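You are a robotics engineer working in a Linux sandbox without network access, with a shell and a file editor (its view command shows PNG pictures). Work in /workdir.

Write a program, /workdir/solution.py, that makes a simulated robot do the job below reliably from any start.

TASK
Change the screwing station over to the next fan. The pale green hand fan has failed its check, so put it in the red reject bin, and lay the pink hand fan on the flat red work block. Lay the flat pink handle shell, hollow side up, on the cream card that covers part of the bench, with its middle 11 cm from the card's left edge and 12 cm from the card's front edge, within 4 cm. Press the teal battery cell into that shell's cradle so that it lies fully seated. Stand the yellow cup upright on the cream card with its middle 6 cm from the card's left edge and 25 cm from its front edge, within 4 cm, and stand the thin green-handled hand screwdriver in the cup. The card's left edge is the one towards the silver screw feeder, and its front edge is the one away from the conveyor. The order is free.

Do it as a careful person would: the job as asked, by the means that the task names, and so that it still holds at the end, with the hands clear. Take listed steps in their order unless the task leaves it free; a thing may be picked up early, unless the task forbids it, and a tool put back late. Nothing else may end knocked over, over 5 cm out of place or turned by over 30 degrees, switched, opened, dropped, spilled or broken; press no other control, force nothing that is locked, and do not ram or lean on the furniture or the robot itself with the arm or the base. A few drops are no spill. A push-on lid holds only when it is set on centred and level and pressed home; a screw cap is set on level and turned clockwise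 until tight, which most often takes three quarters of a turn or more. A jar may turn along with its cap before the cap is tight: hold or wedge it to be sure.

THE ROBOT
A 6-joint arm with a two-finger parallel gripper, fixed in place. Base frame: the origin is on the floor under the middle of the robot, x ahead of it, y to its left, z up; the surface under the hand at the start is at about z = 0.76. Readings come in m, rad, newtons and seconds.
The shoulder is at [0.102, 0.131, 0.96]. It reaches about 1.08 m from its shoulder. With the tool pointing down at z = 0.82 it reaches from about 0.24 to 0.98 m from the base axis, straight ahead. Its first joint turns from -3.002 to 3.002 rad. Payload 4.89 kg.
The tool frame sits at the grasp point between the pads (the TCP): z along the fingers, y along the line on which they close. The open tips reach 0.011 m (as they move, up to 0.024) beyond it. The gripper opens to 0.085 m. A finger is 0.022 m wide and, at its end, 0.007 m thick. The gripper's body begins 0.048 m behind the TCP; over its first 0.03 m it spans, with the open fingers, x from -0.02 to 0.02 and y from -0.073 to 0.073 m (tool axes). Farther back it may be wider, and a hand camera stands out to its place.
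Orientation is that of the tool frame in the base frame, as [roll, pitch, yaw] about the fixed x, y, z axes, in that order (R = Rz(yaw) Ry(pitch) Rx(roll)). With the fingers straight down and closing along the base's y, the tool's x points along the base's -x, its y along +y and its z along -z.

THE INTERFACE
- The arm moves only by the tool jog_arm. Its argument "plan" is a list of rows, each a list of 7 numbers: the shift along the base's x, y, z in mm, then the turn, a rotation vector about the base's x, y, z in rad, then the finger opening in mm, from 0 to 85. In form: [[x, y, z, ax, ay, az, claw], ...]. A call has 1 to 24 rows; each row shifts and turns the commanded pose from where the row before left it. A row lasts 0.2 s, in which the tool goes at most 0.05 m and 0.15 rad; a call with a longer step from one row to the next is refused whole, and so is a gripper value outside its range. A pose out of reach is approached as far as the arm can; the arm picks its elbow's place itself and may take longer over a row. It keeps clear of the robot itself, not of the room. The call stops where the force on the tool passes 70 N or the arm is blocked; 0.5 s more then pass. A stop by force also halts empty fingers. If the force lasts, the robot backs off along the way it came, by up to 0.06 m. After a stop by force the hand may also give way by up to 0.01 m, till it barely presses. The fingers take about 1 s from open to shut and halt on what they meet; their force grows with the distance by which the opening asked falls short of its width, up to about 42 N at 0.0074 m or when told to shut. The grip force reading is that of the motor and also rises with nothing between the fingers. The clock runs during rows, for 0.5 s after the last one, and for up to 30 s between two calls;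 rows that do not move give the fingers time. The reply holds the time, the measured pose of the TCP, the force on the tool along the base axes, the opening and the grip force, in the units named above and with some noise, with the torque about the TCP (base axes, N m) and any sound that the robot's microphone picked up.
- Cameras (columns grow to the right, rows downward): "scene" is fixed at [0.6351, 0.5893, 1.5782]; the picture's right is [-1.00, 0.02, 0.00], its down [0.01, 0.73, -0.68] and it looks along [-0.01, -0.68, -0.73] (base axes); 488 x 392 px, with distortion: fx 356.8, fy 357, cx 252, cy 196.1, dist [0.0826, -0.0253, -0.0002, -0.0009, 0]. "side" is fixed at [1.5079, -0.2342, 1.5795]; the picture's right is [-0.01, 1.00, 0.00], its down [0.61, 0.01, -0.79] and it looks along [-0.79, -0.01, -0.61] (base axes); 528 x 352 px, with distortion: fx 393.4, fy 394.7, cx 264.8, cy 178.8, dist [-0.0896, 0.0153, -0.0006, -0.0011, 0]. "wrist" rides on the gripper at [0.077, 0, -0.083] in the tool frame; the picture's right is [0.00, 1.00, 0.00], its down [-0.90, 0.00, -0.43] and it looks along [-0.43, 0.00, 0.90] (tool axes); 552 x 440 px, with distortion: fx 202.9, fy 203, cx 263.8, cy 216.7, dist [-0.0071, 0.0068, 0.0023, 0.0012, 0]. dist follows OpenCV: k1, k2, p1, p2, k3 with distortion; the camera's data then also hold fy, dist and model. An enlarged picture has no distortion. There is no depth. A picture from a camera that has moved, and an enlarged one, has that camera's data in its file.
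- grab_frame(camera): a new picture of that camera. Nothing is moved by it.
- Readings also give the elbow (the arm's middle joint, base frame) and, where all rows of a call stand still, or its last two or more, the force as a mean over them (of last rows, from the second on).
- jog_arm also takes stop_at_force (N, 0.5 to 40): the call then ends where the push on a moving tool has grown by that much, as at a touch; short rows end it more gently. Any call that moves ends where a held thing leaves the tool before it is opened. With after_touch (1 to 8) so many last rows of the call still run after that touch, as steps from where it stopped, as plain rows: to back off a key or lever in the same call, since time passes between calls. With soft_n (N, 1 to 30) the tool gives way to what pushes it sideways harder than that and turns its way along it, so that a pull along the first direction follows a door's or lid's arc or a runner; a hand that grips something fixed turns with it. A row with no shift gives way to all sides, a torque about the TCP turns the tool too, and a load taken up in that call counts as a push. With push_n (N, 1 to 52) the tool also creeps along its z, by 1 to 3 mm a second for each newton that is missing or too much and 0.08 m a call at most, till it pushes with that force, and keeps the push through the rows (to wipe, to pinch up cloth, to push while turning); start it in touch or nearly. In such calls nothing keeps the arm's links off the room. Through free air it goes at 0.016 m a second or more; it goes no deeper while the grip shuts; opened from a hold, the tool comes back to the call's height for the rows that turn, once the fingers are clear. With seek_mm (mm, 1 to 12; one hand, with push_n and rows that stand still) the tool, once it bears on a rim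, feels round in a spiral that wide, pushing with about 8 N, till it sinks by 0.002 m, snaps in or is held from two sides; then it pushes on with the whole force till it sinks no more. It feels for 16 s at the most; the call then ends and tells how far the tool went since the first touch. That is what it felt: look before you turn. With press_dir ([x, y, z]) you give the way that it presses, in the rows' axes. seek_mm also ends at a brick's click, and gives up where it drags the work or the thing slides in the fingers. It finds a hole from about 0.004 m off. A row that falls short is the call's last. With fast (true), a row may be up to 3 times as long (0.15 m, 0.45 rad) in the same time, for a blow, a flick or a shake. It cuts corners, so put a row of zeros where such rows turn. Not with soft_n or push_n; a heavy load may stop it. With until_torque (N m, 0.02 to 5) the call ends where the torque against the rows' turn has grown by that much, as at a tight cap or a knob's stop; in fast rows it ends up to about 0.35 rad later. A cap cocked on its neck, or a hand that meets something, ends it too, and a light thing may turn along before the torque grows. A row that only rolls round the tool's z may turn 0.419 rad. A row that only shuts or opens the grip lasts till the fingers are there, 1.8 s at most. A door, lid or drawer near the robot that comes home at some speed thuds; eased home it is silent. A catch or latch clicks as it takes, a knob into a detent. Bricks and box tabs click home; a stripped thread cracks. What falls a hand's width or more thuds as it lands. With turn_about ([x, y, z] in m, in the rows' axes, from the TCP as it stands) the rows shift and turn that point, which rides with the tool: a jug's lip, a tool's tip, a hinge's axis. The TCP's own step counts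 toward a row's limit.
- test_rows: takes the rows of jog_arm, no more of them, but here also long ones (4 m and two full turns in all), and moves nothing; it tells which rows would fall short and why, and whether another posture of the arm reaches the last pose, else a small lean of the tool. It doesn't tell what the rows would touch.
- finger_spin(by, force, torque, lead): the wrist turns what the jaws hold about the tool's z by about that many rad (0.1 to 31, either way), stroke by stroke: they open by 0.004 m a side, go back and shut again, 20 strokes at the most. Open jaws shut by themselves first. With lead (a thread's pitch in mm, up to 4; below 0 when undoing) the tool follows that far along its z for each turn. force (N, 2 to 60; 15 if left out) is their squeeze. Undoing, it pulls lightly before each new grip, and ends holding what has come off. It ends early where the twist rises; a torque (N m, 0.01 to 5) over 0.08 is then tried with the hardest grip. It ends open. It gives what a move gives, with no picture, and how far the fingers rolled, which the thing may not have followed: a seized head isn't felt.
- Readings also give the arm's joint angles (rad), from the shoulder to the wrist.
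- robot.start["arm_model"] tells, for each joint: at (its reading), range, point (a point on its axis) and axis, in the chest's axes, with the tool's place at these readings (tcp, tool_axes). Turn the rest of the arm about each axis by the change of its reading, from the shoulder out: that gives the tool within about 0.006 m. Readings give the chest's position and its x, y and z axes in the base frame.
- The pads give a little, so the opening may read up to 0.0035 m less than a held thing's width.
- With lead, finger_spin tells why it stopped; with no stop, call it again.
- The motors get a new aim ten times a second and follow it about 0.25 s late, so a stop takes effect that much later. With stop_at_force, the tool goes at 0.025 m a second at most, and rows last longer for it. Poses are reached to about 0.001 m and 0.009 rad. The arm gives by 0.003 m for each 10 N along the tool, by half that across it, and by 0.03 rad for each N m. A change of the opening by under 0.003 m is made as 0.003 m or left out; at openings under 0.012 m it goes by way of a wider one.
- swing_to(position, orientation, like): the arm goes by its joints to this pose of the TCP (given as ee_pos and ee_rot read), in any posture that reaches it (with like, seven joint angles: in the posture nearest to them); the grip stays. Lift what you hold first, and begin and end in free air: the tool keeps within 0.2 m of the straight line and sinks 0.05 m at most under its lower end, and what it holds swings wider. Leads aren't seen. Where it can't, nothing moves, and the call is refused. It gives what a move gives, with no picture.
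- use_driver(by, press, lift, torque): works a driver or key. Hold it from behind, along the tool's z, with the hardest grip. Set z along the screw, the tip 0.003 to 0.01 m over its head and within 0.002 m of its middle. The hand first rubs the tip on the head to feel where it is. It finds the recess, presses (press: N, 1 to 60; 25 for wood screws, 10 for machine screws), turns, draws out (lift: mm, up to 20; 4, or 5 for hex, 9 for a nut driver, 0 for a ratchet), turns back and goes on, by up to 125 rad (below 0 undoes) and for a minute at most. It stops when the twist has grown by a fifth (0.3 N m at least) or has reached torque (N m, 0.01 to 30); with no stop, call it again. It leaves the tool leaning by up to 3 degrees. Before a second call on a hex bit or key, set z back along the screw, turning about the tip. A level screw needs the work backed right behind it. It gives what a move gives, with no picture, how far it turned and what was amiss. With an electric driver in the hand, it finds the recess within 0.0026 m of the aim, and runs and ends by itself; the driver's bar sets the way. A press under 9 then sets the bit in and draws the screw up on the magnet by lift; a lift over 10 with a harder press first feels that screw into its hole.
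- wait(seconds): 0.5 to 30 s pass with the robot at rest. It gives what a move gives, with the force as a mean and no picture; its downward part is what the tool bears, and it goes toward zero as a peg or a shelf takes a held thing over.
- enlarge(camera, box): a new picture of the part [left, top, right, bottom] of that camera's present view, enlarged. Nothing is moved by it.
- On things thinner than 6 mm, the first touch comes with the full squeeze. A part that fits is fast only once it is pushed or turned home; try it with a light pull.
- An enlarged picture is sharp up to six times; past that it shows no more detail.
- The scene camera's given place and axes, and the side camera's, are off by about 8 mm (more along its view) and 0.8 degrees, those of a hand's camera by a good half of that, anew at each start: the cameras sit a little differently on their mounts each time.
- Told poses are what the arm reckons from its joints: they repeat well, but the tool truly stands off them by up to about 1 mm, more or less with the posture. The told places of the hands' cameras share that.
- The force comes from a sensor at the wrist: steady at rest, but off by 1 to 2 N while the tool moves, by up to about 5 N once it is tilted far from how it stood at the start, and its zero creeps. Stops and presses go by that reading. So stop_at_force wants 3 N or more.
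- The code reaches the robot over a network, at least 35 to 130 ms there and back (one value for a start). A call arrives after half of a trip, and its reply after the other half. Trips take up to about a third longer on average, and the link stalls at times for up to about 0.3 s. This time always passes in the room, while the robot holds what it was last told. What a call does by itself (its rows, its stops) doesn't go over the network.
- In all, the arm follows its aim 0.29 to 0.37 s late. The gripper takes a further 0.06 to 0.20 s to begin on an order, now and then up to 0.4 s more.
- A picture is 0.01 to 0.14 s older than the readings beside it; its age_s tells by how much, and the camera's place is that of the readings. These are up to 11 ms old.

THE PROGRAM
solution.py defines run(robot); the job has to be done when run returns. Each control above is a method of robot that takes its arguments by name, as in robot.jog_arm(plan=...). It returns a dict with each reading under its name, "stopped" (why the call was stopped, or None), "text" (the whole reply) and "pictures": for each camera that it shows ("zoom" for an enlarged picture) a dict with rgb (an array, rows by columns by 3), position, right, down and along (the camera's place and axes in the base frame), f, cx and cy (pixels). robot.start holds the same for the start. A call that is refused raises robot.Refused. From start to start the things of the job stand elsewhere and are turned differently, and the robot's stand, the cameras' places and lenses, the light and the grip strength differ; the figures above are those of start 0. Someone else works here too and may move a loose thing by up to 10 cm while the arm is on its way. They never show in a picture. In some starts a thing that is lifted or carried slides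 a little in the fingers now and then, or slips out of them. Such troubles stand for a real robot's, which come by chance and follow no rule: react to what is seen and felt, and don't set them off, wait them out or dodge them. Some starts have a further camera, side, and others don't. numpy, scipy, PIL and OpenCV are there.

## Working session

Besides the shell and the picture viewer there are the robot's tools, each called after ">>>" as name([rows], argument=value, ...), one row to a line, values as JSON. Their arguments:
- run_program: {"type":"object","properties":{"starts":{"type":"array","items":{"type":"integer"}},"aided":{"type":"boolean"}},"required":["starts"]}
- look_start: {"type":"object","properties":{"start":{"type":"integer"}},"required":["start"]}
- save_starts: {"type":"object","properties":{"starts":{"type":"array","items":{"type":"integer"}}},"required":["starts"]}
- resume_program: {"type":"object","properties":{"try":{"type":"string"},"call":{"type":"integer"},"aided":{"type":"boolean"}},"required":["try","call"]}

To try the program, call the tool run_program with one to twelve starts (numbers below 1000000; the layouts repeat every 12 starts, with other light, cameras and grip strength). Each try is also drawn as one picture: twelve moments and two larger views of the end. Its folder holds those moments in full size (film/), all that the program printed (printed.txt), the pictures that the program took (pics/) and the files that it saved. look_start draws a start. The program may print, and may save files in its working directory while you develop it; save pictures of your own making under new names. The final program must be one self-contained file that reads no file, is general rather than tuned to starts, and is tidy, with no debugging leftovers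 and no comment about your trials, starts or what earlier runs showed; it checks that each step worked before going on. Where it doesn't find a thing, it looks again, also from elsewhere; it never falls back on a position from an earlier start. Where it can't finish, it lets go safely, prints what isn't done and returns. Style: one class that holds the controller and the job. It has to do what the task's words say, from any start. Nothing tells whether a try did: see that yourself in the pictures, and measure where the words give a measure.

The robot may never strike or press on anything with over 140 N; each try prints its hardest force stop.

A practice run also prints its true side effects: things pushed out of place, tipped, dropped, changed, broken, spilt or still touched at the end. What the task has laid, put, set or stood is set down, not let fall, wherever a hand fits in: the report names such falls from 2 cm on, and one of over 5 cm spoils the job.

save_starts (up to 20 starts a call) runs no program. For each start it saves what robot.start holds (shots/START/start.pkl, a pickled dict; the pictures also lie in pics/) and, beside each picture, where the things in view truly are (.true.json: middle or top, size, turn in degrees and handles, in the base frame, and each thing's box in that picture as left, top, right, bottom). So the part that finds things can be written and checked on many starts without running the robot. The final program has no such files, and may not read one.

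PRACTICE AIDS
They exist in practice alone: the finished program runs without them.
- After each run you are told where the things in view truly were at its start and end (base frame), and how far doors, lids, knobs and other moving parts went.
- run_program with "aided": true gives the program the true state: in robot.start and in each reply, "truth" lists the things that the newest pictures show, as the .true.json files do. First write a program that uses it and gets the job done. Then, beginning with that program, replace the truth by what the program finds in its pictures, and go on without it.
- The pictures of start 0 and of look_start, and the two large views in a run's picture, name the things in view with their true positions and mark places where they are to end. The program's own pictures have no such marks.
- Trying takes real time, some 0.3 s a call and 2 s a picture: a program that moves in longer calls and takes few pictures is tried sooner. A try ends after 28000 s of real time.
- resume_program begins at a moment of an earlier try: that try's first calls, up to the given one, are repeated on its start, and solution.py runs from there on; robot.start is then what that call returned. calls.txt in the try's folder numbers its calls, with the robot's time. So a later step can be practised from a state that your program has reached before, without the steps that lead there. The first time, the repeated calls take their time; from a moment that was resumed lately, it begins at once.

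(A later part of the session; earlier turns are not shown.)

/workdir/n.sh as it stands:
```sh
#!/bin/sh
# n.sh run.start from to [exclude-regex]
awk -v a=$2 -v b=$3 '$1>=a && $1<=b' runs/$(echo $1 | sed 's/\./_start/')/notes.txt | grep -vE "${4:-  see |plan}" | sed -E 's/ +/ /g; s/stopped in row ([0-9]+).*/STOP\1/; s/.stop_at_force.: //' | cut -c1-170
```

>>> run_program(starts=[72,73,74,75,76,77,78,79,80,81,82,83], aided=false)

```text
start 72: the program ran to its end; ended at 343 s after 172 calls; force stops 0; side effects: none; picture: runs/014_start72/film.png
truly, at the start (base frame, m): finished hand fan middle [0.847, -0.214, 0.81], turned -135.0 degrees; reject bin top [0.786, 0.142, 0.764], turned 58.0 degrees; screwless hand fan middle [0.685, -0.485, 0.784], turned -57.0 degrees; red work block top [0.848, -0.212, 0.79], turned -135.0 degrees; handle shell middle [0.528, -0.206, 0.766], turned -42.0 degrees; cream card cover top [0.615, -0.587, 0.76], turned -135.0 degrees; battery cell middle [0.601, -0.194, 0.769], turned 43.0 degrees; handle shell top [0.517, -0.196, 0.762], turned -42.0 degrees; screw cup middle [0.678, -0.032, 0.81], turned 28.0 degrees; small screwdriver middle [0.68, -0.242, 0.764], turned -136.0 degrees; screw cup top [0.678, -0.032, 0.764], turned 28.0 degrees; electric screwdriver middle [0.542, -0.397, 0.779], turned -130.0 degrees; driver bit middle [0.631, -0.292, 0.777], turned to -0.0 degrees (shut 0.0, open 360.0); start lever middle [0.563, -0.417, 0.779], turned to -0.0 degrees (shut 0.0, open 6.0)
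truly, at the end (base frame, m): finished hand fan middle [0.816, 0.122, 0.787], turned 148.0 degrees; screwless hand fan middle [0.841, -0.194, 0.813], turned -42.0 degrees; red work block top [0.849, -0.212, 0.79], turned -135.0 degrees; handle shell middle [0.639, -0.46, 0.766], turned -45.0 degrees; cream card cover top [0.615, -0.587, 0.76], turned -135.0 degrees; battery cell middle [0.63, -0.452, 0.771], turned 45.0 degrees; handle shell top [0.628, -0.449, 0.762], turned -45.0 degrees; screw cup middle [0.769, -0.515, 0.81], turned 7.0 degrees; small screwdriver middle [0.784, -0.52, 0.834], turned 100.0 degrees; screw cup top [0.769, -0.515, 0.764], turned 7.0 degrees; feeder switch middle [0.987, -0.467, 0.915], turned to 12.0 degrees (shut -12.0, open 12.0); start lever middle [0.563, -0.417, 0.779], turned to -0.0 degrees (shut 0.0, open 6.0); rail brush middle [0.98, -0.4, 0.884], turned to -0.0 degrees (shut -30.0, open 30.0); electric screwdriver middle [0.542, -0.397, 0.779], turned -130.0 degrees; screw feeder middle [0.965, -0.385, 0.836], turned -135.0 degrees; feeder drum middle [1.015, -0.436, 0.846], turned to -0.0 degrees (shut 0.0, open 360.0)
truly, parts that move: driver bit turns from 0 (shut) to 360 (open) degrees: -0 at the start, -0 to -0 on the way, -0 at the end; start lever turns from 0 (shut) to 6 (open) degrees: -0 at the start, -0 to -0 on the way, -0 at the end; fan head turns from 0 (shut) to 80 (open) degrees: 40 at the start, 0 to 40.4 on the way, 40.4 at the end; fan impeller turns from 0 (shut) to 360 (open) degrees: -0 at the start, -0.4 to -0 on the way, -0.3 at the end; feeder switch turns from -12 (shut) to 12 (open) degrees: 12 at the start, 12 to 12 on the way, 12 at the end; rail brush turns from -30 (shut) to 30 (open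) degrees: -0 at the start, -0 to -0 on the way, -0 at the end; feeder drum turns from 0 (shut) to 360 (open) degrees: -0 at the start, -0 to -0 on the way, -0 at the end; fan button slides from 0 (shut) to 1 (open) mm: -0 at the start, -0 to -0 on the way, -0 at the end

start 73: the program ran to its end; ended at 374 s after 187 calls; force stops 0; side effects: none; picture: runs/014_start73/film.png
truly, at the start (base frame, m): finished hand fan middle [0.847, -0.214, 0.81], turned -135.0 degrees; reject bin top [0.947, 0.106, 0.764], turned -26.0 degrees; screwless hand fan middle [0.685, -0.485, 0.784], turned -57.0 degrees; red work block top [0.848, -0.212, 0.79], turned -135.0 degrees; handle shell middle [0.451, -0.104, 0.766], turned 44.0 degrees; cream card cover top [0.615, -0.587, 0.76], turned -135.0 degrees; battery cell middle [0.601, -0.194, 0.769], turned 43.0 degrees; handle shell top [0.44, -0.114, 0.762], turned 44.0 degrees; screw cup middle [0.699, -0.043, 0.81], turned -68.0 degrees; small screwdriver middle [0.68, -0.242, 0.764], turned -136.0 degrees; screw cup top [0.699, -0.043, 0.764], turned -68.0 degrees
truly, at the end (base frame, m): finished hand fan middle [0.958, 0.116, 0.788], turned -116.0 degrees; reject bin top [0.947, 0.106, 0.764], turned -26.0 degrees; screwless hand fan middle [0.841, -0.193, 0.813], turned -42.0 degrees; red work block top [0.849, -0.212, 0.79], turned -135.0 degrees; handle shell middle [0.637, -0.465, 0.766], turned 15.0 degrees; cream card cover top [0.615, -0.587, 0.76], turned -135.0 degrees; battery cell middle [0.624, -0.468, 0.771], turned 105.0 degrees; handle shell top [0.622, -0.469, 0.762], turned 15.0 degrees; screw cup middle [0.763, -0.517, 0.81], turned -83.0 degrees; small screwdriver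 middle [0.781, -0.525, 0.835], turned 79.0 degrees; screw cup top [0.763, -0.517, 0.764], turned -83.0 degrees; feeder switch middle [0.987, -0.467, 0.915], turned to 12.0 degrees (shut -12.0, open 12.0); start lever middle [0.563, -0.417, 0.779], turned to -0.0 degrees (shut 0.0, open 6.0); electric screwdriver middle [0.542, -0.397, 0.779], turned -130.0 degrees; rail brush middle [0.98, -0.4, 0.884], turned to -0.0 degrees (shut -30.0, open 30.0); screw feeder middle [0.965, -0.385, 0.836], turned -135.0 degrees
truly, parts that move: fan head turns from 0 (shut) to 80 (open) degrees: 40 at the start, 0 to 40.2 on the way, 40.2 at the end; start lever turns from 0 (shut) to 6 (open) degrees: -0 at the start, -0 to -0 on the way, -0 at the end; direction switch slides from 0 (shut) to 8 (open) mm: -0 at the start, -0 to -0 on the way, -0 at the end; power switch turns from -28 (shut) to 28 (open) degrees: 28 at the start, 28 to 28 on the way, 28 at the end; driver bit turns from 0 (shut) to 360 (open) degrees: -0 at the start, -0 to -0 on the way, -0 at the end; fan impeller turns from 0 (shut) to 360 (open) degrees: -0 at the start, -1.6 to -0 on the way, -1.6 at the end; feeder switch turns from -12 (shut) to 12 (open) degrees: 12 at the start, 12 to 12 on the way, 12 at the end; rail brush turns from -30 (shut) to 30 (open) degrees: -0 at the start, -0 to -0 on the way, -0 at the end

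start 74: the program ran to its end; ended at 357 s after 170 calls; force stops 0; side effects: none; picture: runs/014_start74/film.png
truly, at the start (base frame, m): finished hand fan middle [0.882, -0.249, 0.81], turned -135.0 degrees; reject bin top [1.008, 0.243, 0.764], turned -127.0 degrees; screwless hand fan middle [0.721, -0.52, 0.784], turned -57.0 degrees; red work block top [0.884, -0.247, 0.79], turned -135.0 degrees; handle shell middle [0.452, -0.406, 0.766], turned 172.0 degrees; cream card cover top [0.651, -0.622, 0.76], turned -135.0 degrees; battery cell middle [0.636, -0.23, 0.769], turned 43.0 degrees; handle shell top [0.467, -0.409, 0.762], turned 172.0 degrees; screw cup middle [0.733, -0.12, 0.81], turned 70.0 degrees; small screwdriver middle [0.716, -0.278, 0.764], turned -136.0 degrees; screw cup top [0.733, -0.12, 0.764], turned 70.0 degrees; driver bit middle [0.666, -0.328, 0.777], turned to -0.0 degrees (shut 0.0, open 360.0)
truly, at the end (base frame, m): finished hand fan middle [0.996, 0.281, 0.787], turned -35.0 degrees; reject bin top [1.008, 0.243, 0.764], turned -127.0 degrees; screwless hand fan middle [0.879, -0.229, 0.813], turned -42.0 degrees; red work block top [0.884, -0.247, 0.79], turned -135.0 degrees; handle shell middle [0.673, -0.494, 0.766], turned -165.0 degrees; cream card cover top [0.651, -0.622, 0.76], turned -135.0 degrees; battery cell middle [0.692, -0.49, 0.771], turned 105.0 degrees; handle shell top [0.688, -0.49, 0.762], turned -165.0 degrees; screw cup middle [0.803, -0.552, 0.81], turned 59.0 degrees; small screwdriver middle [0.821, -0.556, 0.834], turned 72.0 degrees; screw cup top [0.803, -0.552, 0.764], turned 59.0 degrees; start lever middle [0.599, -0.452, 0.779], turned to -0.0 degrees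 (shut 0.0, open 6.0); feeder switch middle [1.023, -0.502, 0.915], turned to 12.0 degrees (shut -12.0, open 12.0); electric screwdriver middle [0.577, -0.433, 0.779], turned -130.0 degrees; rail brush middle [1.015, -0.436, 0.884], turned to -0.0 degrees (shut -30.0, open 30.0); driver bit middle [0.666, -0.328, 0.777], turned to -0.0 degrees (shut 0.0, open 360.0)
truly, parts that move: driver bit turns from 0 (shut) to 360 (open) degrees: -0 at the start, -0 to -0 on the way, -0 at the end; fan head turns from 0 (shut) to 80 (open) degrees: 40 at the start, 0 to 40.1 on the way, 40.1 at the end; start lever turns from 0 (shut) to 6 (open) degrees: -0 at the start, -0 to -0 on the way, -0 at the end; fan head turns from 0 (shut) to 80 (open) degrees: 40 at the start, 40 to 40 on the way, 40 at the end; fan head turns from 0 (shut) to 80 (open) degrees: 0 at the start, 0 to 0 on the way, 0 at the end; fan impeller turns from 0 (shut) to 360 (open) degrees: -0 at the start, -1.6 to -0 on the way, -1.6 at the end; feeder switch turns from -12 (shut) to 12 (open) degrees: 12 at the start, 12 to 12 on the way, 12 at the end; rail brush turns from -30 (shut) to 30 (open) degrees: -0 at the start, -0 to -0 on the way, -0 at the end

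start 75: the program ran to its end; ended at 349 s after 165 calls; force stops 0; side effects: none; picture: runs/014_start75/film.png
truly, at the start (base frame, m): finished hand fan middle [0.812, -0.178, 0.81], turned -135.0 degrees; reject bin top [0.877, 0.218, 0.764], turned -164.0 degrees; screwless hand fan middle [0.65, -0.449, 0.784], turned -57.0 degrees; red work block top [0.813, -0.177, 0.79], turned -135.0 degrees; handle shell middle [0.473, -0.234, 0.766], turned -87.0 degrees; cream card cover top [0.58, -0.551, 0.76], turned -135.0 degrees; battery cell middle [0.565, -0.159, 0.769], turned 43.0 degrees; handle shell top [0.472, -0.219, 0.762], turned -87.0 degrees; screw cup middle [0.678, -0.06, 0.81], turned 114.0 degrees; small screwdriver middle [0.645, -0.207, 0.764], turned -136.0 degrees; screw cup top [0.678, -0.06, 0.764], turned 114.0 degrees; reject bin middle [0.877, 0.218, 0.822], turned -164.0 degrees; trim strip middle [0.819, -0.171, 0.829], turned -135.0 degrees; broken strip middle [0.864, 0.226, 0.765], turned -34.0 degrees
truly, at the end (base frame, m): finished hand fan middle [0.865, 0.252, 0.787], turned -75.0 degrees; reject bin top [0.877, 0.218, 0.764], turned -164.0 degrees; screwless hand fan middle [0.805, -0.159, 0.813], turned -42.0 degrees; red work block top [0.813, -0.177, 0.79], turned -135.0 degrees; handle shell middle [0.598, -0.422, 0.766], turned -75.0 degrees; cream card cover top [0.58, -0.551, 0.76], turned -135.0 degrees; battery cell middle [0.595, -0.409, 0.771], turned 14.0 degrees; handle shell top [0.594, -0.407, 0.762], turned -75.0 degrees; screw cup middle [0.728, -0.478, 0.81], turned 100.0 degrees; small screwdriver middle [0.74, -0.49, 0.834], turned 47.0 degrees; screw cup top [0.728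, -0.478, 0.764], turned 100.0 degrees; feeder switch middle [0.952, -0.432, 0.915], turned to 12.0 degrees (shut -12.0, open 12.0); start lever middle [0.528, -0.382, 0.779], turned to -0.0 degrees (shut 0.0, open 6.0); rail brush middle [0.945, -0.365, 0.884], turned to -0.0 degrees (shut -30.0, open 30.0); electric screwdriver middle [0.506, -0.362, 0.779], turned -130.0 degrees; feeder drum middle [0.98, -0.4, 0.846], turned to -0.0 degrees (shut 0.0, open 360.0)
truly, parts that move: fan head turns from 0 (shut) to 80 (open) degrees: 40 at the start, 0 to 40.2 on the way, 40.2 at the end; start lever turns from 0 (shut) to 6 (open) degrees: -0 at the start, -0 to -0 on the way, -0 at the end; fan head turns from 0 (shut) to 80 (open) degrees: 40 at the start, 40 to 40 on the way, 40 at the end; fan head turns from 0 (shut) to 80 (open) degrees: 0 at the start, 0 to 0 on the way, 0 at the end; fan impeller turns from 0 (shut) to 360 (open) degrees: -0 at the start, -1.1 to -0 on the way, -1.1 at the end; feeder switch turns from -12 (shut) to 12 (open) degrees: 12 at the start, 12 to 12 on the way, 12 at the end; rail brush turns from -30 (shut) to 30 (open) degrees: -0 at the start, -0 to -0 on the way, -0 at the end; feeder drum turns from 0 (shut) to 360 (open) degrees: -0 at the start, -0 to -0 on the way, -0 at the end

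start 76: the program ran to its end; ended at 362 s after 174 calls; force stops 0; side effects: none; picture: runs/014_start76/film.png
truly, at the start (base frame, m): finished hand fan middle [0.847, -0.214, 0.81], turned -135.0 degrees; reject bin top [0.885, 0.148, 0.764], turned 76.0 degrees; screwless hand fan middle [0.685, -0.485, 0.784], turned -57.0 degrees; red work block top [0.848, -0.212, 0.79], turned -135.0 degrees; handle shell middle [0.423, -0.219, 0.766], turned -107.0 degrees; cream card cover top [0.615, -0.587, 0.76], turned -135.0 degrees; battery cell middle [0.601, -0.194, 0.769], turned 43.0 degrees; handle shell top [0.428, -0.205, 0.762], turned -107.0 degrees; screw cup middle [0.722, -0.1, 0.81], turned 40.0 degrees; small screwdriver middle [0.68, -0.242, 0.764], turned -136.0 degrees; screw cup top [0.722, -0.1, 0.764], turned 40.0 degrees; electric screwdriver middle [0.542, -0.397, 0.779], turned -130.0 degrees; start lever middle [0.563, -0.417, 0.779], turned to -0.0 degrees (shut 0.0, open 6.0); driver bit middle [0.631, -0.292, 0.777], turned to -0.0 degrees (shut 0.0, open 360.0)
truly, at the end (base frame, m): finished hand fan middle [0.919, 0.138, 0.787], turned 166.0 degrees; reject bin top [0.885, 0.148, 0.764], turned 76.0 degrees; screwless hand fan middle [0.839, -0.194, 0.813], turned -41.0 degrees; red work block top [0.849, -0.212, 0.79], turned -135.0 degrees; handle shell middle [0.635, -0.46, 0.766], turned -105.0 degrees; cream card cover top [0.615, -0.587, 0.76], turned -135.0 degrees; battery cell middle [0.638, -0.448, 0.771], turned -15.0 degrees; handle shell top [0.639, -0.445, 0.762], turned -105.0 degrees; screw cup middle [0.764, -0.516, 0.81], turned 5.0 degrees; small screwdriver middle [0.779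, -0.526, 0.834], turned 56.0 degrees; screw cup top [0.764, -0.516, 0.764], turned 5.0 degrees; feeder switch middle [0.987, -0.467, 0.915], turned to 12.0 degrees (shut -12.0, open 12.0); start lever middle [0.563, -0.417, 0.779], turned to -0.0 degrees (shut 0.0, open 6.0); electric screwdriver middle [0.542, -0.397, 0.779], turned -130.0 degrees; rail brush middle [0.98, -0.4, 0.884], turned to -0.0 degrees (shut -30.0, open 30.0); screw feeder middle [0.965, -0.385, 0.836], turned -135.0 degrees
truly, parts that move: start lever turns from 0 (shut) to 6 (open) degrees: -0 at the start, -0 to -0 on the way, -0 at the end; driver bit turns from 0 (shut) to 360 (open) degrees: -0 at the start, -0 to -0 on the way, -0 at the end; fan head turns from 0 (shut) to 80 (open) degrees: 40 at the start, 0 to 40 on the way, 39.9 at the end; power switch turns from -28 (shut) to 28 (open) degrees: 28 at the start, 28 to 28 on the way, 28 at the end; fan impeller turns from 0 (shut) to 360 (open) degrees: -0 at the start, -1.4 to -0 on the way, -0.1 at the end; rail brush turns from -30 (shut) to 30 (open) degrees: -0 at the start, -0 to -0 on the way, -0 at the end; feeder switch turns from -12 (shut) to 12 (open) degrees: 12 at the start, 12 to 12 on the way, 12 at the end; feeder drum turns from 0 (shut) to 360 (open) degrees: -0 at the start, -0 to -0 on the way, -0 at the end

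start 77: the program ran to its end; ended at 355 s after 176 calls; force stops 0; side effects: none; picture: runs/014_start77/film.png
truly, at the start (base frame, m): finished hand fan middle [0.847, -0.214, 0.81], turned -135.0 degrees; reject bin top [0.97, 0.249, 0.764], turned 59.0 degrees; screwless hand fan middle [0.685, -0.485, 0.784], turned -57.0 degrees; red work block top [0.848, -0.212, 0.79], turned -135.0 degrees; handle shell middle [0.357, -0.242, 0.766], turned 180.0 degrees; cream card cover top [0.615, -0.587, 0.76], turned -135.0 degrees; battery cell middle [0.601, -0.194, 0.769], turned 43.0 degrees; handle shell top [0.372, -0.242, 0.762], turned 180.0 degrees; screw cup middle [0.729, -0.088, 0.81], turned 82.0 degrees; small screwdriver middle [0.68, -0.243, 0.764], turned -137.0 degrees; screw cup top [0.729, -0.088, 0.764], turned 82.0 degrees; electric screwdriver middle [0.542, -0.398, 0.779], turned -130.0 degrees
truly, at the end (base frame, m): finished hand fan middle [0.944, 0.265, 0.787], turned -32.0 degrees; reject bin top [0.97, 0.249, 0.764], turned 59.0 degrees; screwless hand fan middle [0.84, -0.194, 0.813], turned -42.0 degrees; red work block top [0.848, -0.212, 0.79], turned -135.0 degrees; handle shell middle [0.636, -0.455, 0.766], turned -165.0 degrees; cream card cover top [0.615, -0.587, 0.76], turned -135.0 degrees; battery cell middle [0.65, -0.451, 0.771], turned 105.0 degrees; handle shell top [0.651, -0.452, 0.762], turned -165.0 degrees; screw cup middle [0.763, -0.512, 0.81], turned 62.0 degrees; small screwdriver middle [0.78, -0.516, 0.834], turned 76.0 degrees; screw cup top [0.763, -0.512, 0.764], turned 62.0 degrees; feeder switch middle [0.987, -0.467, 0.915], turned to 12.0 degrees (shut -12.0,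 open 12.0); start lever middle [0.563, -0.417, 0.779], turned to -0.0 degrees (shut 0.0, open 6.0); electric screwdriver middle [0.542, -0.398, 0.779], turned -130.0 degrees; rail brush middle [0.98, -0.401, 0.884], turned to -0.0 degrees (shut -30.0, open 30.0); screw feeder middle [0.965, -0.386, 0.836], turned -135.0 degrees
truly, parts that move: fan impeller turns from 0 (shut) to 360 (open) degrees: -0 at the start, -1.3 to -0 on the way, -1.3 at the end; fan head turns from 0 (shut) to 80 (open) degrees: 40 at the start, 0 to 40 on the way, 40 at the end; start lever turns from 0 (shut) to 6 (open) degrees: -0 at the start, -0 to -0 on the way, -0 at the end; power switch turns from -28 (shut) to 28 (open) degrees: 28 at the start, 28 to 28 on the way, 28 at the end; fan head turns from 0 (shut) to 80 (open) degrees: 40 at the start, 40 to 40 on the way, 40 at the end; fan head turns from 0 (shut) to 80 (open) degrees: 0 at the start, 0 to 0 on the way, 0 at the end; rail brush turns from -30 (shut) to 30 (open) degrees: -0 at the start, -0 to -0 on the way, -0 at the end; feeder switch turns from -12 (shut) to 12 (open) degrees: 12 at the start, 12 to 12 on the way, 12 at the end

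start 78: the program ran to its end; ended at 353 s after 178 calls; force stops 0; side effects: none; picture: runs/014_start78/film.png
truly, at the start (base frame, m): finished hand fan middle [0.847, -0.214, 0.81], turned -135.0 degrees; screwless hand fan middle [0.685, -0.485, 0.784], turned -57.0 degrees; red work block top [0.848, -0.212, 0.79], turned -135.0 degrees; handle shell middle [0.319, -0.327, 0.766], turned 82.0 degrees; cream card cover top [0.615, -0.587, 0.76], turned -135.0 degrees; battery cell middle [0.601, -0.194, 0.769], turned 43.0 degrees; handle shell top [0.317, -0.342, 0.762], turned 82.0 degrees; screw cup middle [0.67, -0.057, 0.81], turned -71.0 degrees; small screwdriver middle [0.68, -0.242, 0.764], turned -136.0 degrees; screw cup top [0.67, -0.057, 0.764], turned -71.0 degrees; electric screwdriver middle [0.542, -0.397, 0.779], turned -130.0 degrees
truly, at the end (base frame, m): finished hand fan middle [0.995, 0.182, 0.787], turned 39.0 degrees; screwless hand fan middle [0.841, -0.194, 0.813], turned -41.0 degrees; red work block top [0.848, -0.212, 0.79], turned -135.0 degrees; handle shell middle [0.644, -0.461, 0.766], turned 104.0 degrees; cream card cover top [0.615, -0.587, 0.76], turned -135.0 degrees; battery cell middle [0.648, -0.477, 0.771], turned 15.0 degrees; handle shell top [0.648, -0.476, 0.762], turned 104.0 degrees; screw cup middle [0.77, -0.516, 0.81], turned -111.0 degrees; small screwdriver middle [0.788, -0.522, 0.834], turned 70.0 degrees; screw cup top [0.77, -0.516, 0.764], turned -111.0 degrees; feeder switch middle [0.987, -0.467, 0.915], turned to 12.0 degrees (shut -12.0, open 12.0); start lever middle [0.563, -0.417, 0.779], turned to -0.0 degrees (shut 0.0, open 6.0); rail brush middle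 [0.98, -0.4, 0.884], turned to -0.0 degrees (shut -30.0, open 30.0); electric screwdriver middle [0.542, -0.397, 0.779], turned -130.0 degrees; screw feeder middle [0.965, -0.385, 0.836], turned -135.0 degrees; driver bit middle [0.631, -0.292, 0.777], turned to -0.0 degrees (shut 0.0, open 360.0)
truly, parts that move: fan impeller turns from 0 (shut) to 360 (open) degrees: -0 at the start, -1.9 to -0 on the way, -1.9 at the end; fan head turns from 0 (shut) to 80 (open) degrees: 40 at the start, 0 to 40 on the way, 40 at the end; start lever turns from 0 (shut) to 6 (open) degrees: -0 at the start, -0 to -0 on the way, -0 at the end; power switch turns from -28 (shut) to 28 (open) degrees: 28 at the start, 28 to 28 on the way, 28 at the end; driver bit turns from 0 (shut) to 360 (open) degrees: -0 at the start, -0 to -0 on the way, -0 at the end; feeder switch turns from -12 (shut) to 12 (open) degrees: 12 at the start, 12 to 12 on the way, 12 at the end; rail brush turns from -30 (shut) to 30 (open) degrees: -0 at the start, -0 to -0 on the way, -0 at the end; feeder drum turns from 0 (shut) to 360 (open) degrees: -0 at the start, -0 to -0 on the way, -0 at the end

start 79: the program ran to its end; ended at 377 s after 182 calls; force stops 0; side effects: none; picture: runs/014_start79/film.png
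truly, at the start (base frame, m): finished hand fan middle [0.812, -0.178, 0.81], turned -135.0 degrees; reject bin top [0.922, 0.176, 0.764], turned 84.0 degrees; screwless hand fan middle [0.65, -0.449, 0.784], turned -57.0 degrees; red work block top [0.813, -0.177, 0.79], turned -135.0 degrees; handle shell middle [0.366, -0.383, 0.766], turned 36.0 degrees; cream card cover top [0.58, -0.551, 0.76], turned -135.0 degrees; battery cell middle [0.565, -0.159, 0.769], turned 43.0 degrees; handle shell top [0.354, -0.392, 0.762], turned 36.0 degrees; screw cup middle [0.636, -0.004, 0.81], turned -89.0 degrees; small screwdriver middle [0.645, -0.207, 0.764], turned -136.0 degrees; screw cup top [0.636, -0.004, 0.764], turned -89.0 degrees
truly, at the end (base frame, m): finished hand fan middle [0.945, 0.175, 0.787], turned 175.0 degrees; reject bin top [0.922, 0.176, 0.764], turned 84.0 degrees; screwless hand fan middle [0.808, -0.158, 0.813], turned -42.0 degrees; red work block top [0.813, -0.177, 0.79], turned -135.0 degrees; handle shell middle [0.604, -0.424, 0.766], turned 75.0 degrees; cream card cover top [0.58, -0.551, 0.76], turned -135.0 degrees; battery cell middle [0.6, -0.439, 0.771], turned -14.0 degrees; handle shell top [0.6, -0.438, 0.762], turned 75.0 degrees; screw cup middle [0.732, -0.479, 0.81], turned -132.0 degrees; small screwdriver middle [0.746, -0.489, 0.834], turned 22.0 degrees; screw cup top [0.732, -0.479, 0.764], turned -132.0 degrees; feeder switch middle [0.952, -0.432, 0.915], turned to 12.0 degrees (shut -12.0, open 12.0); rail brush middle [0.945, -0.365, 0.884], turned to -0.0 degrees (shut -30.0, open 30.0); start lever middle [0.528, -0.382, 0.779], turned to -0.0 degrees (shut 0.0, open 6.0); electric screwdriver middle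 [0.506, -0.362, 0.779], turned -130.0 degrees; screw feeder middle [0.93, -0.35, 0.836], turned -135.0 degrees
truly, parts that move: fan head turns from 0 (shut) to 80 (open) degrees: 40 at the start, 0 to 40.2 on the way, 40.2 at the end; start lever turns from 0 (shut) to 6 (open) degrees: -0 at the start, -0 to -0 on the way, -0 at the end; direction switch slides from 0 (shut) to 8 (open) mm: -0 at the start, -0 to -0 on the way, -0 at the end; fan head turns from 0 (shut) to 80 (open) degrees: 40 at the start, 40 to 40 on the way, 40 at the end; fan head turns from 0 (shut) to 80 (open) degrees: 0 at the start, 0 to 0 on the way, 0 at the end; fan impeller turns from 0 (shut) to 360 (open) degrees: -0 at the start, -1.4 to -0 on the way, -1.4 at the end; feeder switch turns from -12 (shut) to 12 (open) degrees: 12 at the start, 12 to 12 on the way, 12 at the end; rail brush turns from -30 (shut) to 30 (open) degrees: -0 at the start, -0 to -0 on the way, -0 at the end

start 80: the program ran to its end; ended at 393 s after 205 calls; force stops 0; side effects: none; picture: runs/014_start80/film.png
truly, at the start (base frame, m): finished hand fan middle [0.812, -0.178, 0.81], turned -135.0 degrees; reject bin top [0.892, 0.271, 0.764], turned -11.0 degrees; screwless hand fan middle [0.65, -0.449, 0.784], turned -57.0 degrees; red work block top [0.813, -0.177, 0.79], turned -135.0 degrees; handle shell middle [0.474, -0.176, 0.766], turned 103.0 degrees; cream card cover top [0.58, -0.551, 0.76], turned -135.0 degrees; battery cell middle [0.565, -0.159, 0.769], turned 43.0 degrees; handle shell top [0.477, -0.191, 0.762], turned 103.0 degrees; screw cup middle [0.679, -0.03, 0.81], turned 156.0 degrees; small screwdriver middle [0.645, -0.207, 0.764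], turned -136.0 degrees
truly, at the end (base frame, m): finished hand fan middle [0.899, 0.3, 0.787], turned -101.0 degrees; reject bin top [0.892, 0.271, 0.764], turned -11.0 degrees; screwless hand fan middle [0.807, -0.158, 0.813], turned -42.0 degrees; red work block top [0.813, -0.177, 0.79], turned -135.0 degrees; handle shell middle [0.606, -0.424, 0.766], turned 106.0 degrees; cream card cover top [0.58, -0.551, 0.76], turned -135.0 degrees; battery cell middle [0.611, -0.439, 0.771], turned -164.0 degrees; handle shell top [0.61, -0.439, 0.762], turned 106.0 degrees; screw cup middle [0.731, -0.482, 0.81], turned 136.0 degrees; small screwdriver middle [0.75, -0.485, 0.834], turned 84.0 degrees; screw cup top [0.731, -0.482, 0.764], turned 136.0 degrees; feeder switch middle [0.952, -0.432, 0.915], turned to 12.0 degrees (shut -12.0, open 12.0); start lever middle [0.528, -0.382, 0.779], turned to -0.0 degrees (shut 0.0, open 6.0); rail brush middle [0.945, -0.365, 0.884], turned to -0.0 degrees (shut -30.0, open 30.0); electric screwdriver middle [0.506, -0.362, 0.779], turned -130.0 degrees; screw feeder middle [0.93, -0.35, 0.836], turned -135.0 degrees
truly, parts that move: fan head turns from 0 (shut) to 80 (open) degrees: 40 at the start, 0 to 40.3 on the way, 40.3 at the end; start lever turns from 0 (shut) to 6 (open) degrees: -0 at the start, -0 to -0 on the way, -0 at the end; feeder switch turns from -12 (shut) to 12 (open) degrees: 12 at the start, 12 to 12 on the way, 12 at the end; fan head turns from 0 (shut) to 80 (open) degrees: 40 at the start, 40 to 40 on the way, 40 at the end; fan head turns from 0 (shut) to 80 (open) degrees: 0 at the start, 0 to 0 on the way, 0 at the end; fan impeller turns from 0 (shut) to 360 (open) degrees: -0 at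 the start, -1.5 to 0.2 on the way, -0.2 at the end; rail brush turns from -30 (shut) to 30 (open) degrees: -0 at the start, -0 to -0 on the way, -0 at the end; feeder drum turns from 0 (shut) to 360 (open) degrees: -0 at the start, -0 to -0 on the way, -0 at the end
 87  177.8 TROUBLE the shell slipped out of the fingers
118  230.4 TROUBLE the battery slipped out of the fingers

start 81: the program ran to its end; ended at 346 s after 176 calls; force stops 0; side effects: none; picture: runs/014_start81/film.png
truly, at the start (base frame, m): finished hand fan middle [0.812, -0.178, 0.81], turned -135.0 degrees; reject bin top [0.967, 0.178, 0.764], turned 70.0 degrees; screwless hand fan middle [0.65, -0.449, 0.784], turned -57.0 degrees; handle shell middle [0.442, -0.095, 0.766], turned 140.0 degrees; cream card cover top [0.58, -0.551, 0.76], turned -135.0 degrees; battery cell middle [0.565, -0.159, 0.769], turned 43.0 degrees; handle shell top [0.454, -0.105, 0.762], turned 140.0 degrees; screw cup middle [0.71, -0.048, 0.81], turned -60.0 degrees; small screwdriver middle [0.645, -0.207, 0.764], turned -136.0 degrees; screw cup top [0.71, -0.048, 0.764], turned -60.0 degrees
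truly, at the end (base frame, m): finished hand fan middle [0.94, 0.188, 0.787], turned -20.0 degrees; reject bin top [0.967, 0.178, 0.764], turned 70.0 degrees; screwless hand fan middle [0.808, -0.158, 0.813], turned -42.0 degrees; red work block top [0.813, -0.177, 0.79], turned -135.0 degrees; handle shell middle [0.605, -0.42, 0.766], turned 135.0 degrees; cream card cover top [0.58, -0.551, 0.76], turned -135.0 degrees; battery cell middle [0.617, -0.432, 0.771], turned 45.0 degrees; handle shell top [0.615, -0.431, 0.762], turned 135.0 degrees; screw cup middle [0.732, -0.478, 0.81], turned -89.0 degrees; small screwdriver middle [0.751, -0.479, 0.834], turned 86.0 degrees; screw cup top [0.732, -0.478, 0.764], turned -89.0 degrees; feeder switch middle [0.952, -0.432, 0.915], turned to 12.0 degrees (shut -12.0, open 12.0); start lever middle [0.528, -0.382, 0.779], turned to -0.0 degrees (shut 0.0, open 6.0); rail brush middle [0.945, -0.365, 0.884], turned to -0.0 degrees (shut -30.0, open 30.0); electric screwdriver middle [0.506, -0.362, 0.779], turned -130.0 degrees; feeder drum middle [0.98, -0.4, 0.846], turned to -0.0 degrees (shut 0.0, open 360.0)
truly, parts that move: fan head turns from 0 (shut) to 80 (open) degrees: 40 at the start, 0 to 40.1 on the way, 40.1 at the end; start lever turns from 0 (shut) to 6 (open) degrees: -0 at the start, -0 to -0 on the way, -0 at the end; power switch turns from -28 (shut) to 28 (open) degrees: 28 at the start, 28 to 28 on the way, 28 at the end; fan head turns from 0 (shut) to 80 (open) degrees: 40 at the start, 40 to 40 on the way, 40 at the end; fan head turns from 0 (shut) to 80 (open) degrees: 0 at the start, 0 to 0 on the way, 0 at the end; fan impeller turns from 0 (shut) to 360 (open) degrees: -0 at the start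, -1.3 to -0 on the way, -1.3 at the end; rail brush turns from -30 (shut) to 30 (open) degrees: -0 at the start, -0 to -0 on the way, -0 at the end; feeder drum turns from 0 (shut) to 360 (open) degrees: -0 at the start, -0 to -0 on the way, -0 at the end

start 82: the program ran to its end; ended at 397 s after 209 calls; force stops 0; side effects: none; picture: runs/014_start82/film.png
truly, at the start (base frame, m): finished hand fan middle [0.847, -0.284, 0.81], turned -135.0 degrees; reject bin top [1.015, 0.074, 0.764], turned -78.0 degrees; screwless hand fan middle [0.685, -0.555, 0.784], turned -57.0 degrees; red work block top [0.849, -0.283, 0.79], turned -135.0 degrees; handle shell middle [0.542, -0.318, 0.766], turned 73.0 degrees; cream card cover top [0.615, -0.657, 0.76], turned -135.0 degrees; battery cell middle [0.601, -0.265, 0.769], turned 43.0 degrees; handle shell top [0.538, -0.333, 0.762], turned 73.0 degrees; screw cup middle [0.711, -0.127, 0.81], turned 56.0 degrees; small screwdriver middle [0.68, -0.313, 0.764], turned -136.0 degrees; screw cup top [0.711, -0.127, 0.764], turned 56.0 degrees
truly, at the end (base frame, m): finished hand fan middle [0.974, 0.066, 0.788], turned 13.0 degrees; screwless hand fan middle [0.841, -0.265, 0.813], turned -42.0 degrees; red work block top [0.849, -0.283, 0.79], turned -135.0 degrees; handle shell middle [0.634, -0.53, 0.766], turned 75.0 degrees; cream card cover top [0.615, -0.657, 0.76], turned -135.0 degrees; battery cell middle [0.63, -0.547, 0.771], turned -15.0 degrees; handle shell top [0.63, -0.545, 0.762], turned 75.0 degrees; screw cup middle [0.763, -0.587, 0.81], turned 36.0 degrees; small screwdriver middle [0.781, -0.592, 0.834], turned 78.0 degrees; screw cup top [0.763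, -0.587, 0.764], turned 36.0 degrees; start lever middle [0.563, -0.488, 0.779], turned to -0.0 degrees (shut 0.0, open 6.0); feeder switch middle [0.988, -0.538, 0.915], turned to 12.0 degrees (shut -12.0, open 12.0); electric screwdriver middle [0.542, -0.468, 0.779], turned -130.0 degrees; rail brush middle [0.98, -0.471, 0.884], turned to -0.0 degrees (shut -30.0, open 30.0); driver bit middle [0.631, -0.363, 0.777], turned to -0.0 degrees (shut 0.0, open 360.0); screw feeder middle [0.965, -0.456, 0.836], turned -135.0 degrees
truly, parts that move: fan head turns from 0 (shut) to 80 (open) degrees: 40 at the start, 0 to 40.5 on the way, 40.5 at the end; start lever turns from 0 (shut) to 6 (open) degrees: -0 at the start, -0 to -0 on the way, -0 at the end; power switch turns from -28 (shut) to 28 (open) degrees: 28 at the start, 28 to 28 on the way, 28 at the end; driver bit turns from 0 (shut) to 360 (open) degrees: -0 at the start, -0 to -0 on the way, -0 at the end; fan impeller turns from 0 (shut) to 360 (open) degrees: -0 at the start, -0.3 to -0 on the way, -0.3 at the end; feeder switch turns from -12 (shut) to 12 (open) degrees: 12 at the start, 12 to 12 on the way, 12 at the end; rail brush turns from -30 (shut) to 30 (open) degrees: -0 at the start, -0 to -0 on the way, -0 at the end; feeder drum turns from 0 (shut) to 360 (open) degrees: -0 at the start, -0 to -0 on the way, -0 at the end
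 83  160.7 TROUBLE it did not come to rest where it should

start 83: the program ran to its end; ended at 413 s after 209 calls; force stops 0; side effects: none; picture: runs/014_start83/film.png
truly, at the start (base frame, m): finished hand fan middle [0.882, -0.178, 0.81], turned -135.0 degrees; reject bin top [1.001, 0.152, 0.764], turned 137.0 degrees; screwless hand fan middle [0.721, -0.449, 0.784], turned -57.0 degrees; red work block top [0.884, -0.177, 0.79], turned -135.0 degrees; handle shell middle [0.551, -0.061, 0.766], turned 94.0 degrees; cream card cover top [0.651, -0.551, 0.76], turned -135.0 degrees; battery cell middle [0.636, -0.159, 0.769], turned 43.0 degrees; handle shell top [0.552, -0.076, 0.762], turned 94.0 degrees; screw cup middle [0.745, -0.035, 0.81], turned -1.0 degrees; small screwdriver middle [0.716, -0.207, 0.764], turned -136.0 degrees; screw cup top [0.745, -0.035, 0.764], turned -1.0 degrees; electric screwdriver middle [0.577, -0.362, 0.779], turned -130.0 degrees; start lever middle [0.599, -0.382, 0.779], turned to -0.0 degrees (shut 0.0, open 6.0); driver bit middle [0.666, -0.257, 0.777], turned to -0.0 degrees (shut 0.0, open 360.0)
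truly, at the end (base frame, m): finished hand fan middle [0.983, 0.127, 0.787], turned 47.0 degrees; reject bin top [1.001, 0.152, 0.764], turned 137.0 degrees; screwless hand fan middle [0.875, -0.158, 0.813], turned -42.0 degrees; red work block top [0.884, -0.177, 0.79], turned -135.0 degrees; handle shell middle [0.677, -0.426, 0.766], turned 74.0 degrees; cream card cover top [0.651, -0.551, 0.76], turned -135.0 degrees; battery cell middle [0.673, -0.441, 0.771], turned 164.0 degrees; handle shell top [0.673, -0.44, 0.762], turned 74.0 degrees; screw cup middle [0.801, -0.484, 0.81], turned -45.0 degrees; small screwdriver middle [0.817, -0.496, 0.835], turned 56.0 degrees; screw cup top [0.801, -0.484, 0.764], turned -45.0 degrees; feeder switch middle [1.023, -0.432, 0.915], turned to 12.0 degrees (shut -12.0, open 12.0); start lever middle [0.598, -0.382, 0.779], turned to -0.0 degrees (shut 0.0, open 6.0); electric screwdriver middle [0.577, -0.362, 0.779], turned -130.0 degrees; rail brush middle [1.015, -0.365, 0.884], turned to -0.0 degrees (shut -30.0, open 30.0); screw feeder middle [1.0, -0.35, 0.836], turned -135.0 degrees
truly, parts that move: start lever turns from 0 (shut) to 6 (open) degrees: -0 at the start, -0 to -0 on the way, -0 at the end; driver bit turns from 0 (shut) to 360 (open) degrees: -0 at the start, -0 to 0.8 on the way, 0.8 at the end; fan head turns from 0 (shut) to 80 (open) degrees: 40 at the start, 0 to 40.1 on the way, 40.1 at the end; power switch turns from -28 (shut) to 28 (open) degrees: 28 at the start, 28 to 28 on the way, 28 at the end; fan impeller turns from 0 (shut) to 360 (open) degrees: -0 at the start, -0.3 to 0.5 on the way, -0.1 at the end; feeder switch turns from -12 (shut) to 12 (open) degrees: 12 at the start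, 12 to 12 on the way, 12 at the end; rail brush turns from -30 (shut) to 30 (open) degrees: -0 at the start, -0 to -0 on the way, -0 at the end; feeder drum turns from 0 (shut) to 360 (open) degrees: -0 at the start, -0 to -0 on the way, -0 at the end
 90  181.1 TROUBLE the shell slipped out of the fingers
121  236.0 TROUBLE the battery slipped out of the fingers
```

```bash
cd /workdir && ./n.sh 014.82 52 104 "  see |still|locate" | cut -c1-190 | head -90
```

```text
 52 108.9 jog 24 [0.6846, -0.5831, 0.9638] F [0.1, -0.1, 0.4] g 85.0 0.0848 0.0 
 53 110.0 jog 2 [0.6792, -0.5972, 0.9643] F [0.5, -0.3, 0.2] g 85.0 0.0848 0.0 
 54 110.0 SEE pink fan True (0.6850 -0.5570 0.7642 y-57.2 p-3 t3) 0.97 d1.2
 54 110.0 is_done pink fan False
 54 110.0 pick pink fan
 54 110.0 plan pink fan grip (0.6770 -0.5442 0.7961 y122.7 p-0 t180) 1.4 put (0.8309 -0.2553 0.8261 y137.7 p-0 t180) thing (0.8419 -0.2656 0.7942 y-42.3 p-3 t3) 0.1s
 55 112.7 jog 7 [0.6771, -0.5442, 0.8666] F [-0.2, -0.3, 0.3] g 85.0 0.0848 0.1 
 56 112.7 SEE pink fan True (0.6858 -0.5563 0.7642 y-57.0 p-3 t3) 0.95 d1.0
 56 112.7 plan pink fan grip (0.6777 -0.5435 0.7961 y123.0 p-0 t180) 1.3 put (0.8309 -0.2553 0.8261 y137.7 p0 t180) thing (0.8419 -0.2656 0.7942 y-42.3 p-3 t3) 0.1s
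 57 116.0 jog 5 [0.6772, -0.5435, 0.8253] F [-0.1, 0.0, 0.4] g 38.0 0.038 0.0 
 58 116.9 jog 1 [0.6773, -0.5436, 0.8256] F [-0.3, -0.3, 0.1] g 38.0 0.038 0.1 
 60 119.1 jog 7 {4.5} [0.6781, -0.5433, 0.7965] F [0.1, 0.2, 0.2] g 38.0 0.038 0.0 
 61 120.4 jog 1 [0.6778, -0.5434, 0.7959] F [-0.4, -0.8, 0.2] g 12.0 0.024 25.2 
 62 121.9 jog 4 [0.6777, -0.5432, 0.8264] F [0.0, -0.5, -1.6] g 12.0 0.024 24.4 
 62 121.9 put
 62 121.9 plan pink fan grip (0.6777 -0.5432 0.8264 y123.2 p0 t179) 1.3 put (0.8309 -0.2553 0.8261 y137.7 p0 t180) thing (0.8419 -0.2656 0.7942 y-42.3 p-3 t3) 0.0s
 63 126.5 jog 19 [0.8752, -0.2956, 0.9457] F [0.2, -0.9, -1.2] g 12.0 0.024 24.6 
 64 126.5 SEE block True (0.8479 -0.2830 0.7609 y47.4 p-0 t0) 0.95 d1.2
 64 126.5 plan pink fan grip (0.8752 -0.2956 0.9457 y137.6 p0 t180) 1.3 put (0.8298 -0.2555 0.8261 y137.4 p0 t180) thing (0.8408 -0.2658 0.7942 y-42.6 p-3 t3) 0.0s
 65 129.1 jog 6 [0.8297, -0.2561, 0.9511] F [0.1, -0.4, -1.6] g 12.0 0.024 24.5 
 66 129.1 load pink fan False [0. 0. 0.] 0.0 0.78 0.83
 67 134.4 jog 21 {4.5} [0.83, -0.2553, 0.8472] F [0.1, -0.3, -1.4] g 12.0 0.024 25.1 STOP5
 68 136.7 jog 8 [0.8295, -0.2551, 0.948] F [0.1, -0.4, -2.3] g 12.0 0.024 25.1 
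 69 136.7 load pink fan False [0. 0. 0.] 0.0 0.84 0.89
 69 136.7 plan pink fan grip (0.8295 -0.2551 0.9480 y137.1 p-0 t180) 1.3 put (0.8298 -0.2555 0.8261 y137.4 p0 t180) thing (0.8408 -0.2658 0.7942 y-42.6 p-3 t3) 0.0s
 70 138.9 jog 6 [0.8742, -0.2966, 0.9459] F [-0.4, -0.2, -1.2] g 12.0 0.024 24.5 
 71 138.9 SEE block True (0.8478 -0.2829 0.7609 y47.4 p-0 t0) 0.95 d0.1
 71 138.9 plan pink fan grip (0.8742 -0.2966 0.9459 y137.6 p-0 t180) 1.3 put (0.8297 -0.2554 0.8261 y137.4 p0 t180) thing (0.8407 -0.2658 0.7942 y-42.6 p-3 t3) 0.0s
 72 141.4 jog 6 [0.8298, -0.2551, 0.951] F [0.1, -0.6, -1.2] g 12.0 0.024 24.5 
 73 141.4 load pink fan False [0. 0. 0.] 0.0 0.85 0.90
 74 146.7 jog 21 {4.5} [0.8294, -0.2554, 0.8466] F [-0.6, -0.6, -1.6] g 12.0 0.024 25.0 STOP5
 75 149.0 jog 8 [0.8294, -0.2551, 0.9467] F [0.3, -0.8, -1.8] g 12.0 0.024 24.2 
 76 149.0 load pink fan False [0. 0. 0.] 0.0 0.87 0.92
 76 149.0 plan pink fan grip (0.8294 -0.2551 0.9467 y137.1 p0 t179) 1.3 put (0.8297 -0.2554 0.8261 y137.4 p0 t180) thing (0.8407 -0.2658 0.7942 y-42.6 p-3 t3) 0.0s
 77 151.2 jog 6 [0.8746, -0.2963, 0.9458] F [-0.3, 0.2, -1.6] g 12.0 0.024 25.5 
 78 151.2 SEE block True (0.8480 -0.2829 0.7609 y47.5 p-0 t0) 0.94 d0.2
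 78 151.2 plan pink fan grip (0.8746 -0.2963 0.9458 y137.6 p0 t179) 1.3 put (0.8299 -0.2554 0.8261 y137.4 p0 t180) thing (0.8409 -0.2658 0.7942 y-42.5 p-3 t3) 0.0s
 79 153.6 jog 6 [0.8296, -0.2551, 0.9517] F [0.2, -1.2, -1.3] g 12.0 0.024 24.5 
 80 153.6 load pink fan False [0. 0. 0.] 0.0 0.83 0.89
 81 158.7 jog 21 {4.5} [0.8298, -0.2554, 0.8559] F [0.2, -0.1, -2.1] g 12.0 0.024 24.8 STOP5
 82 160.7 jog 7 [0.8297, -0.2553, 0.9459] F [0.1, -0.9, -2.3] g 12.0 0.024 24.9 
 83 160.7 load pink fan False [0. 0. 0.] 0.0 0.83 0.90
 83 160.7 TROUBLE it did not come to rest where it should
 84 162.6 jog 5 [0.8298, -0.2553, 0.9864] F [-0.1, -0.7, -2.0] g 12.0 0.024 24.9 
 84 162.6 put
 84 162.6 plan pink fan grip (0.8298 -0.2553 0.9864 y137.1 p0 t180) 1.3 put (0.6784 -0.5431 0.7961 y120.0 p0 t180) thing (0.6858 -0.5563 0.7642 y-60.0 p-3 t3) 0.0s
 85 167.4 jog 20 [0.6784, -0.5438, 0.8282] F [-0.2, 1.1, 2.9] g 12.0 0.024 24.7 
 86 167.4 load pink fan False [0. 0. 0.] 0.0 0.91 0.95
 87 170.4 jog 21 {4.5} [0.6785, -0.5425, 0.7987] F [0.2, -0.1, 0.8] g 12.0 0.024 24.6 STOP11
 87 170.4 let_go
 88 171.6 jog 1 [0.6785, -0.5428, 0.7987] F [0.1, -0.5, -0.5] g 38.0 0.0385 0.0 
 89 173.3 jog 5 [0.6782, -0.5423, 0.8381] F [0.2, 0.1, -0.5] g 38.0 0.0385 0.0 
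 90 175.6 jog 8 [0.6794, -0.5961, 0.9644] F [0.0, 0.2, 0.1] g 85.0 0.0853 0.1 
 91 175.6 SEE pink fan True (0.6845 -0.5557 0.7642 y-59.8 p-3 t3) 0.97 d2.8
 91 175.6 is_done pink fan False
 91 175.6 pick pink fan
 91 175.6 plan pink fan grip (0.6771 -0.5426 0.7961 y120.2 p-0 t180) 1.4 put (0.8299 -0.2554 0.8261 y137.4 p0 t180) thing (0.8409 -0.2658 0.7942 y-42.5 p-3 t3) 0.1s
 92 178.4 jog 7 [0.6772, -0.5432, 0.8666] F [-0.2, -0.7, -0.3] g 85.0 0.0853 0.1 
 93 178.4 SEE pink fan True (0.6857 -0.5549 0.7642 y-59.6 p-3 t3) 0.96 d1.4
 93 178.4 plan pink fan grip (0.6782 -0.5418 0.7961 y120.4 p-0 t180) 1.3 put (0.8299 -0.2554 0.8261 y137.4 p0 t180) thing (0.8409 -0.2658 0.7942 y-42.5 p-3 t3) 0.1s
 94 181.5 jog 5 [0.6778, -0.5412, 0.8261] F [-0.1, -0.5, 0.3] g 38.0 0.038 0.1 
 95 182.4 jog 1 [0.678, -0.5412, 0.8262] F [-0.2, -0.1, 0.3] g 38.0 0.038 0.0 
 97 184.6 jog 7 {4.5} [0.678, -0.5418, 0.796] F [0.0, -0.8, 0.4] g 38.0 0.038 0.1 
 98 186.1 jog 1 [0.6781, -0.5419, 0.7961] F [-0.7, -1.0, 1.6] g 12.0 0.024 24.9 
 99 187.5 jog 4 [0.678, -0.5414, 0.8259] F [-0.7, -0.6, -2.0] g 12.0 0.024 24.5 
 99 187.5 put
 99 187.5 plan pink fan grip (0.6780 -0.5414 0.8259 y120.1 p-0 t180) 1.3 put (0.8299 -0.2554 0.8261 y137.4 p0 t180) thing (0.8409 -0.2658 0.7942 y-42.5 p-3 t3) 0.0s
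100 192.1 jog 19 [0.8746, -0.2958, 0.9465] F [-0.2, -0.2, -0.8] g 12.0 0.024 25.1 
101 192.1 SEE block True (0.8478 -0.2830 0.7609 y47.4 p-0 t0) 0.95 d0.2
101 192.1 plan pink fan grip (0.8746 -0.2958 0.9465 y137.7 p-0 t179) 1.3 put (0.8297 -0.2554 0.8261 y137.4 p0 t180) thing (0.8407 -0.2658 0.7942 y-42.6 p-3 t3) 0.0s
102 194.4 jog 6 [0.8294, -0.256, 0.9506] F [0.2, -0.9, -1.8] g 12.0 0.024 24.3 
103 194.4 load pink fan False [ 0. -0. 0.] 0.0 0.88 0.89
104 201.7 jog 21 {4.5} [0.8303, -0.2551, 0.8255] F [-0.3, -0.5, -0.7] g 12.0 0.024 25.1 STOP14
104 201.7 let_go
```

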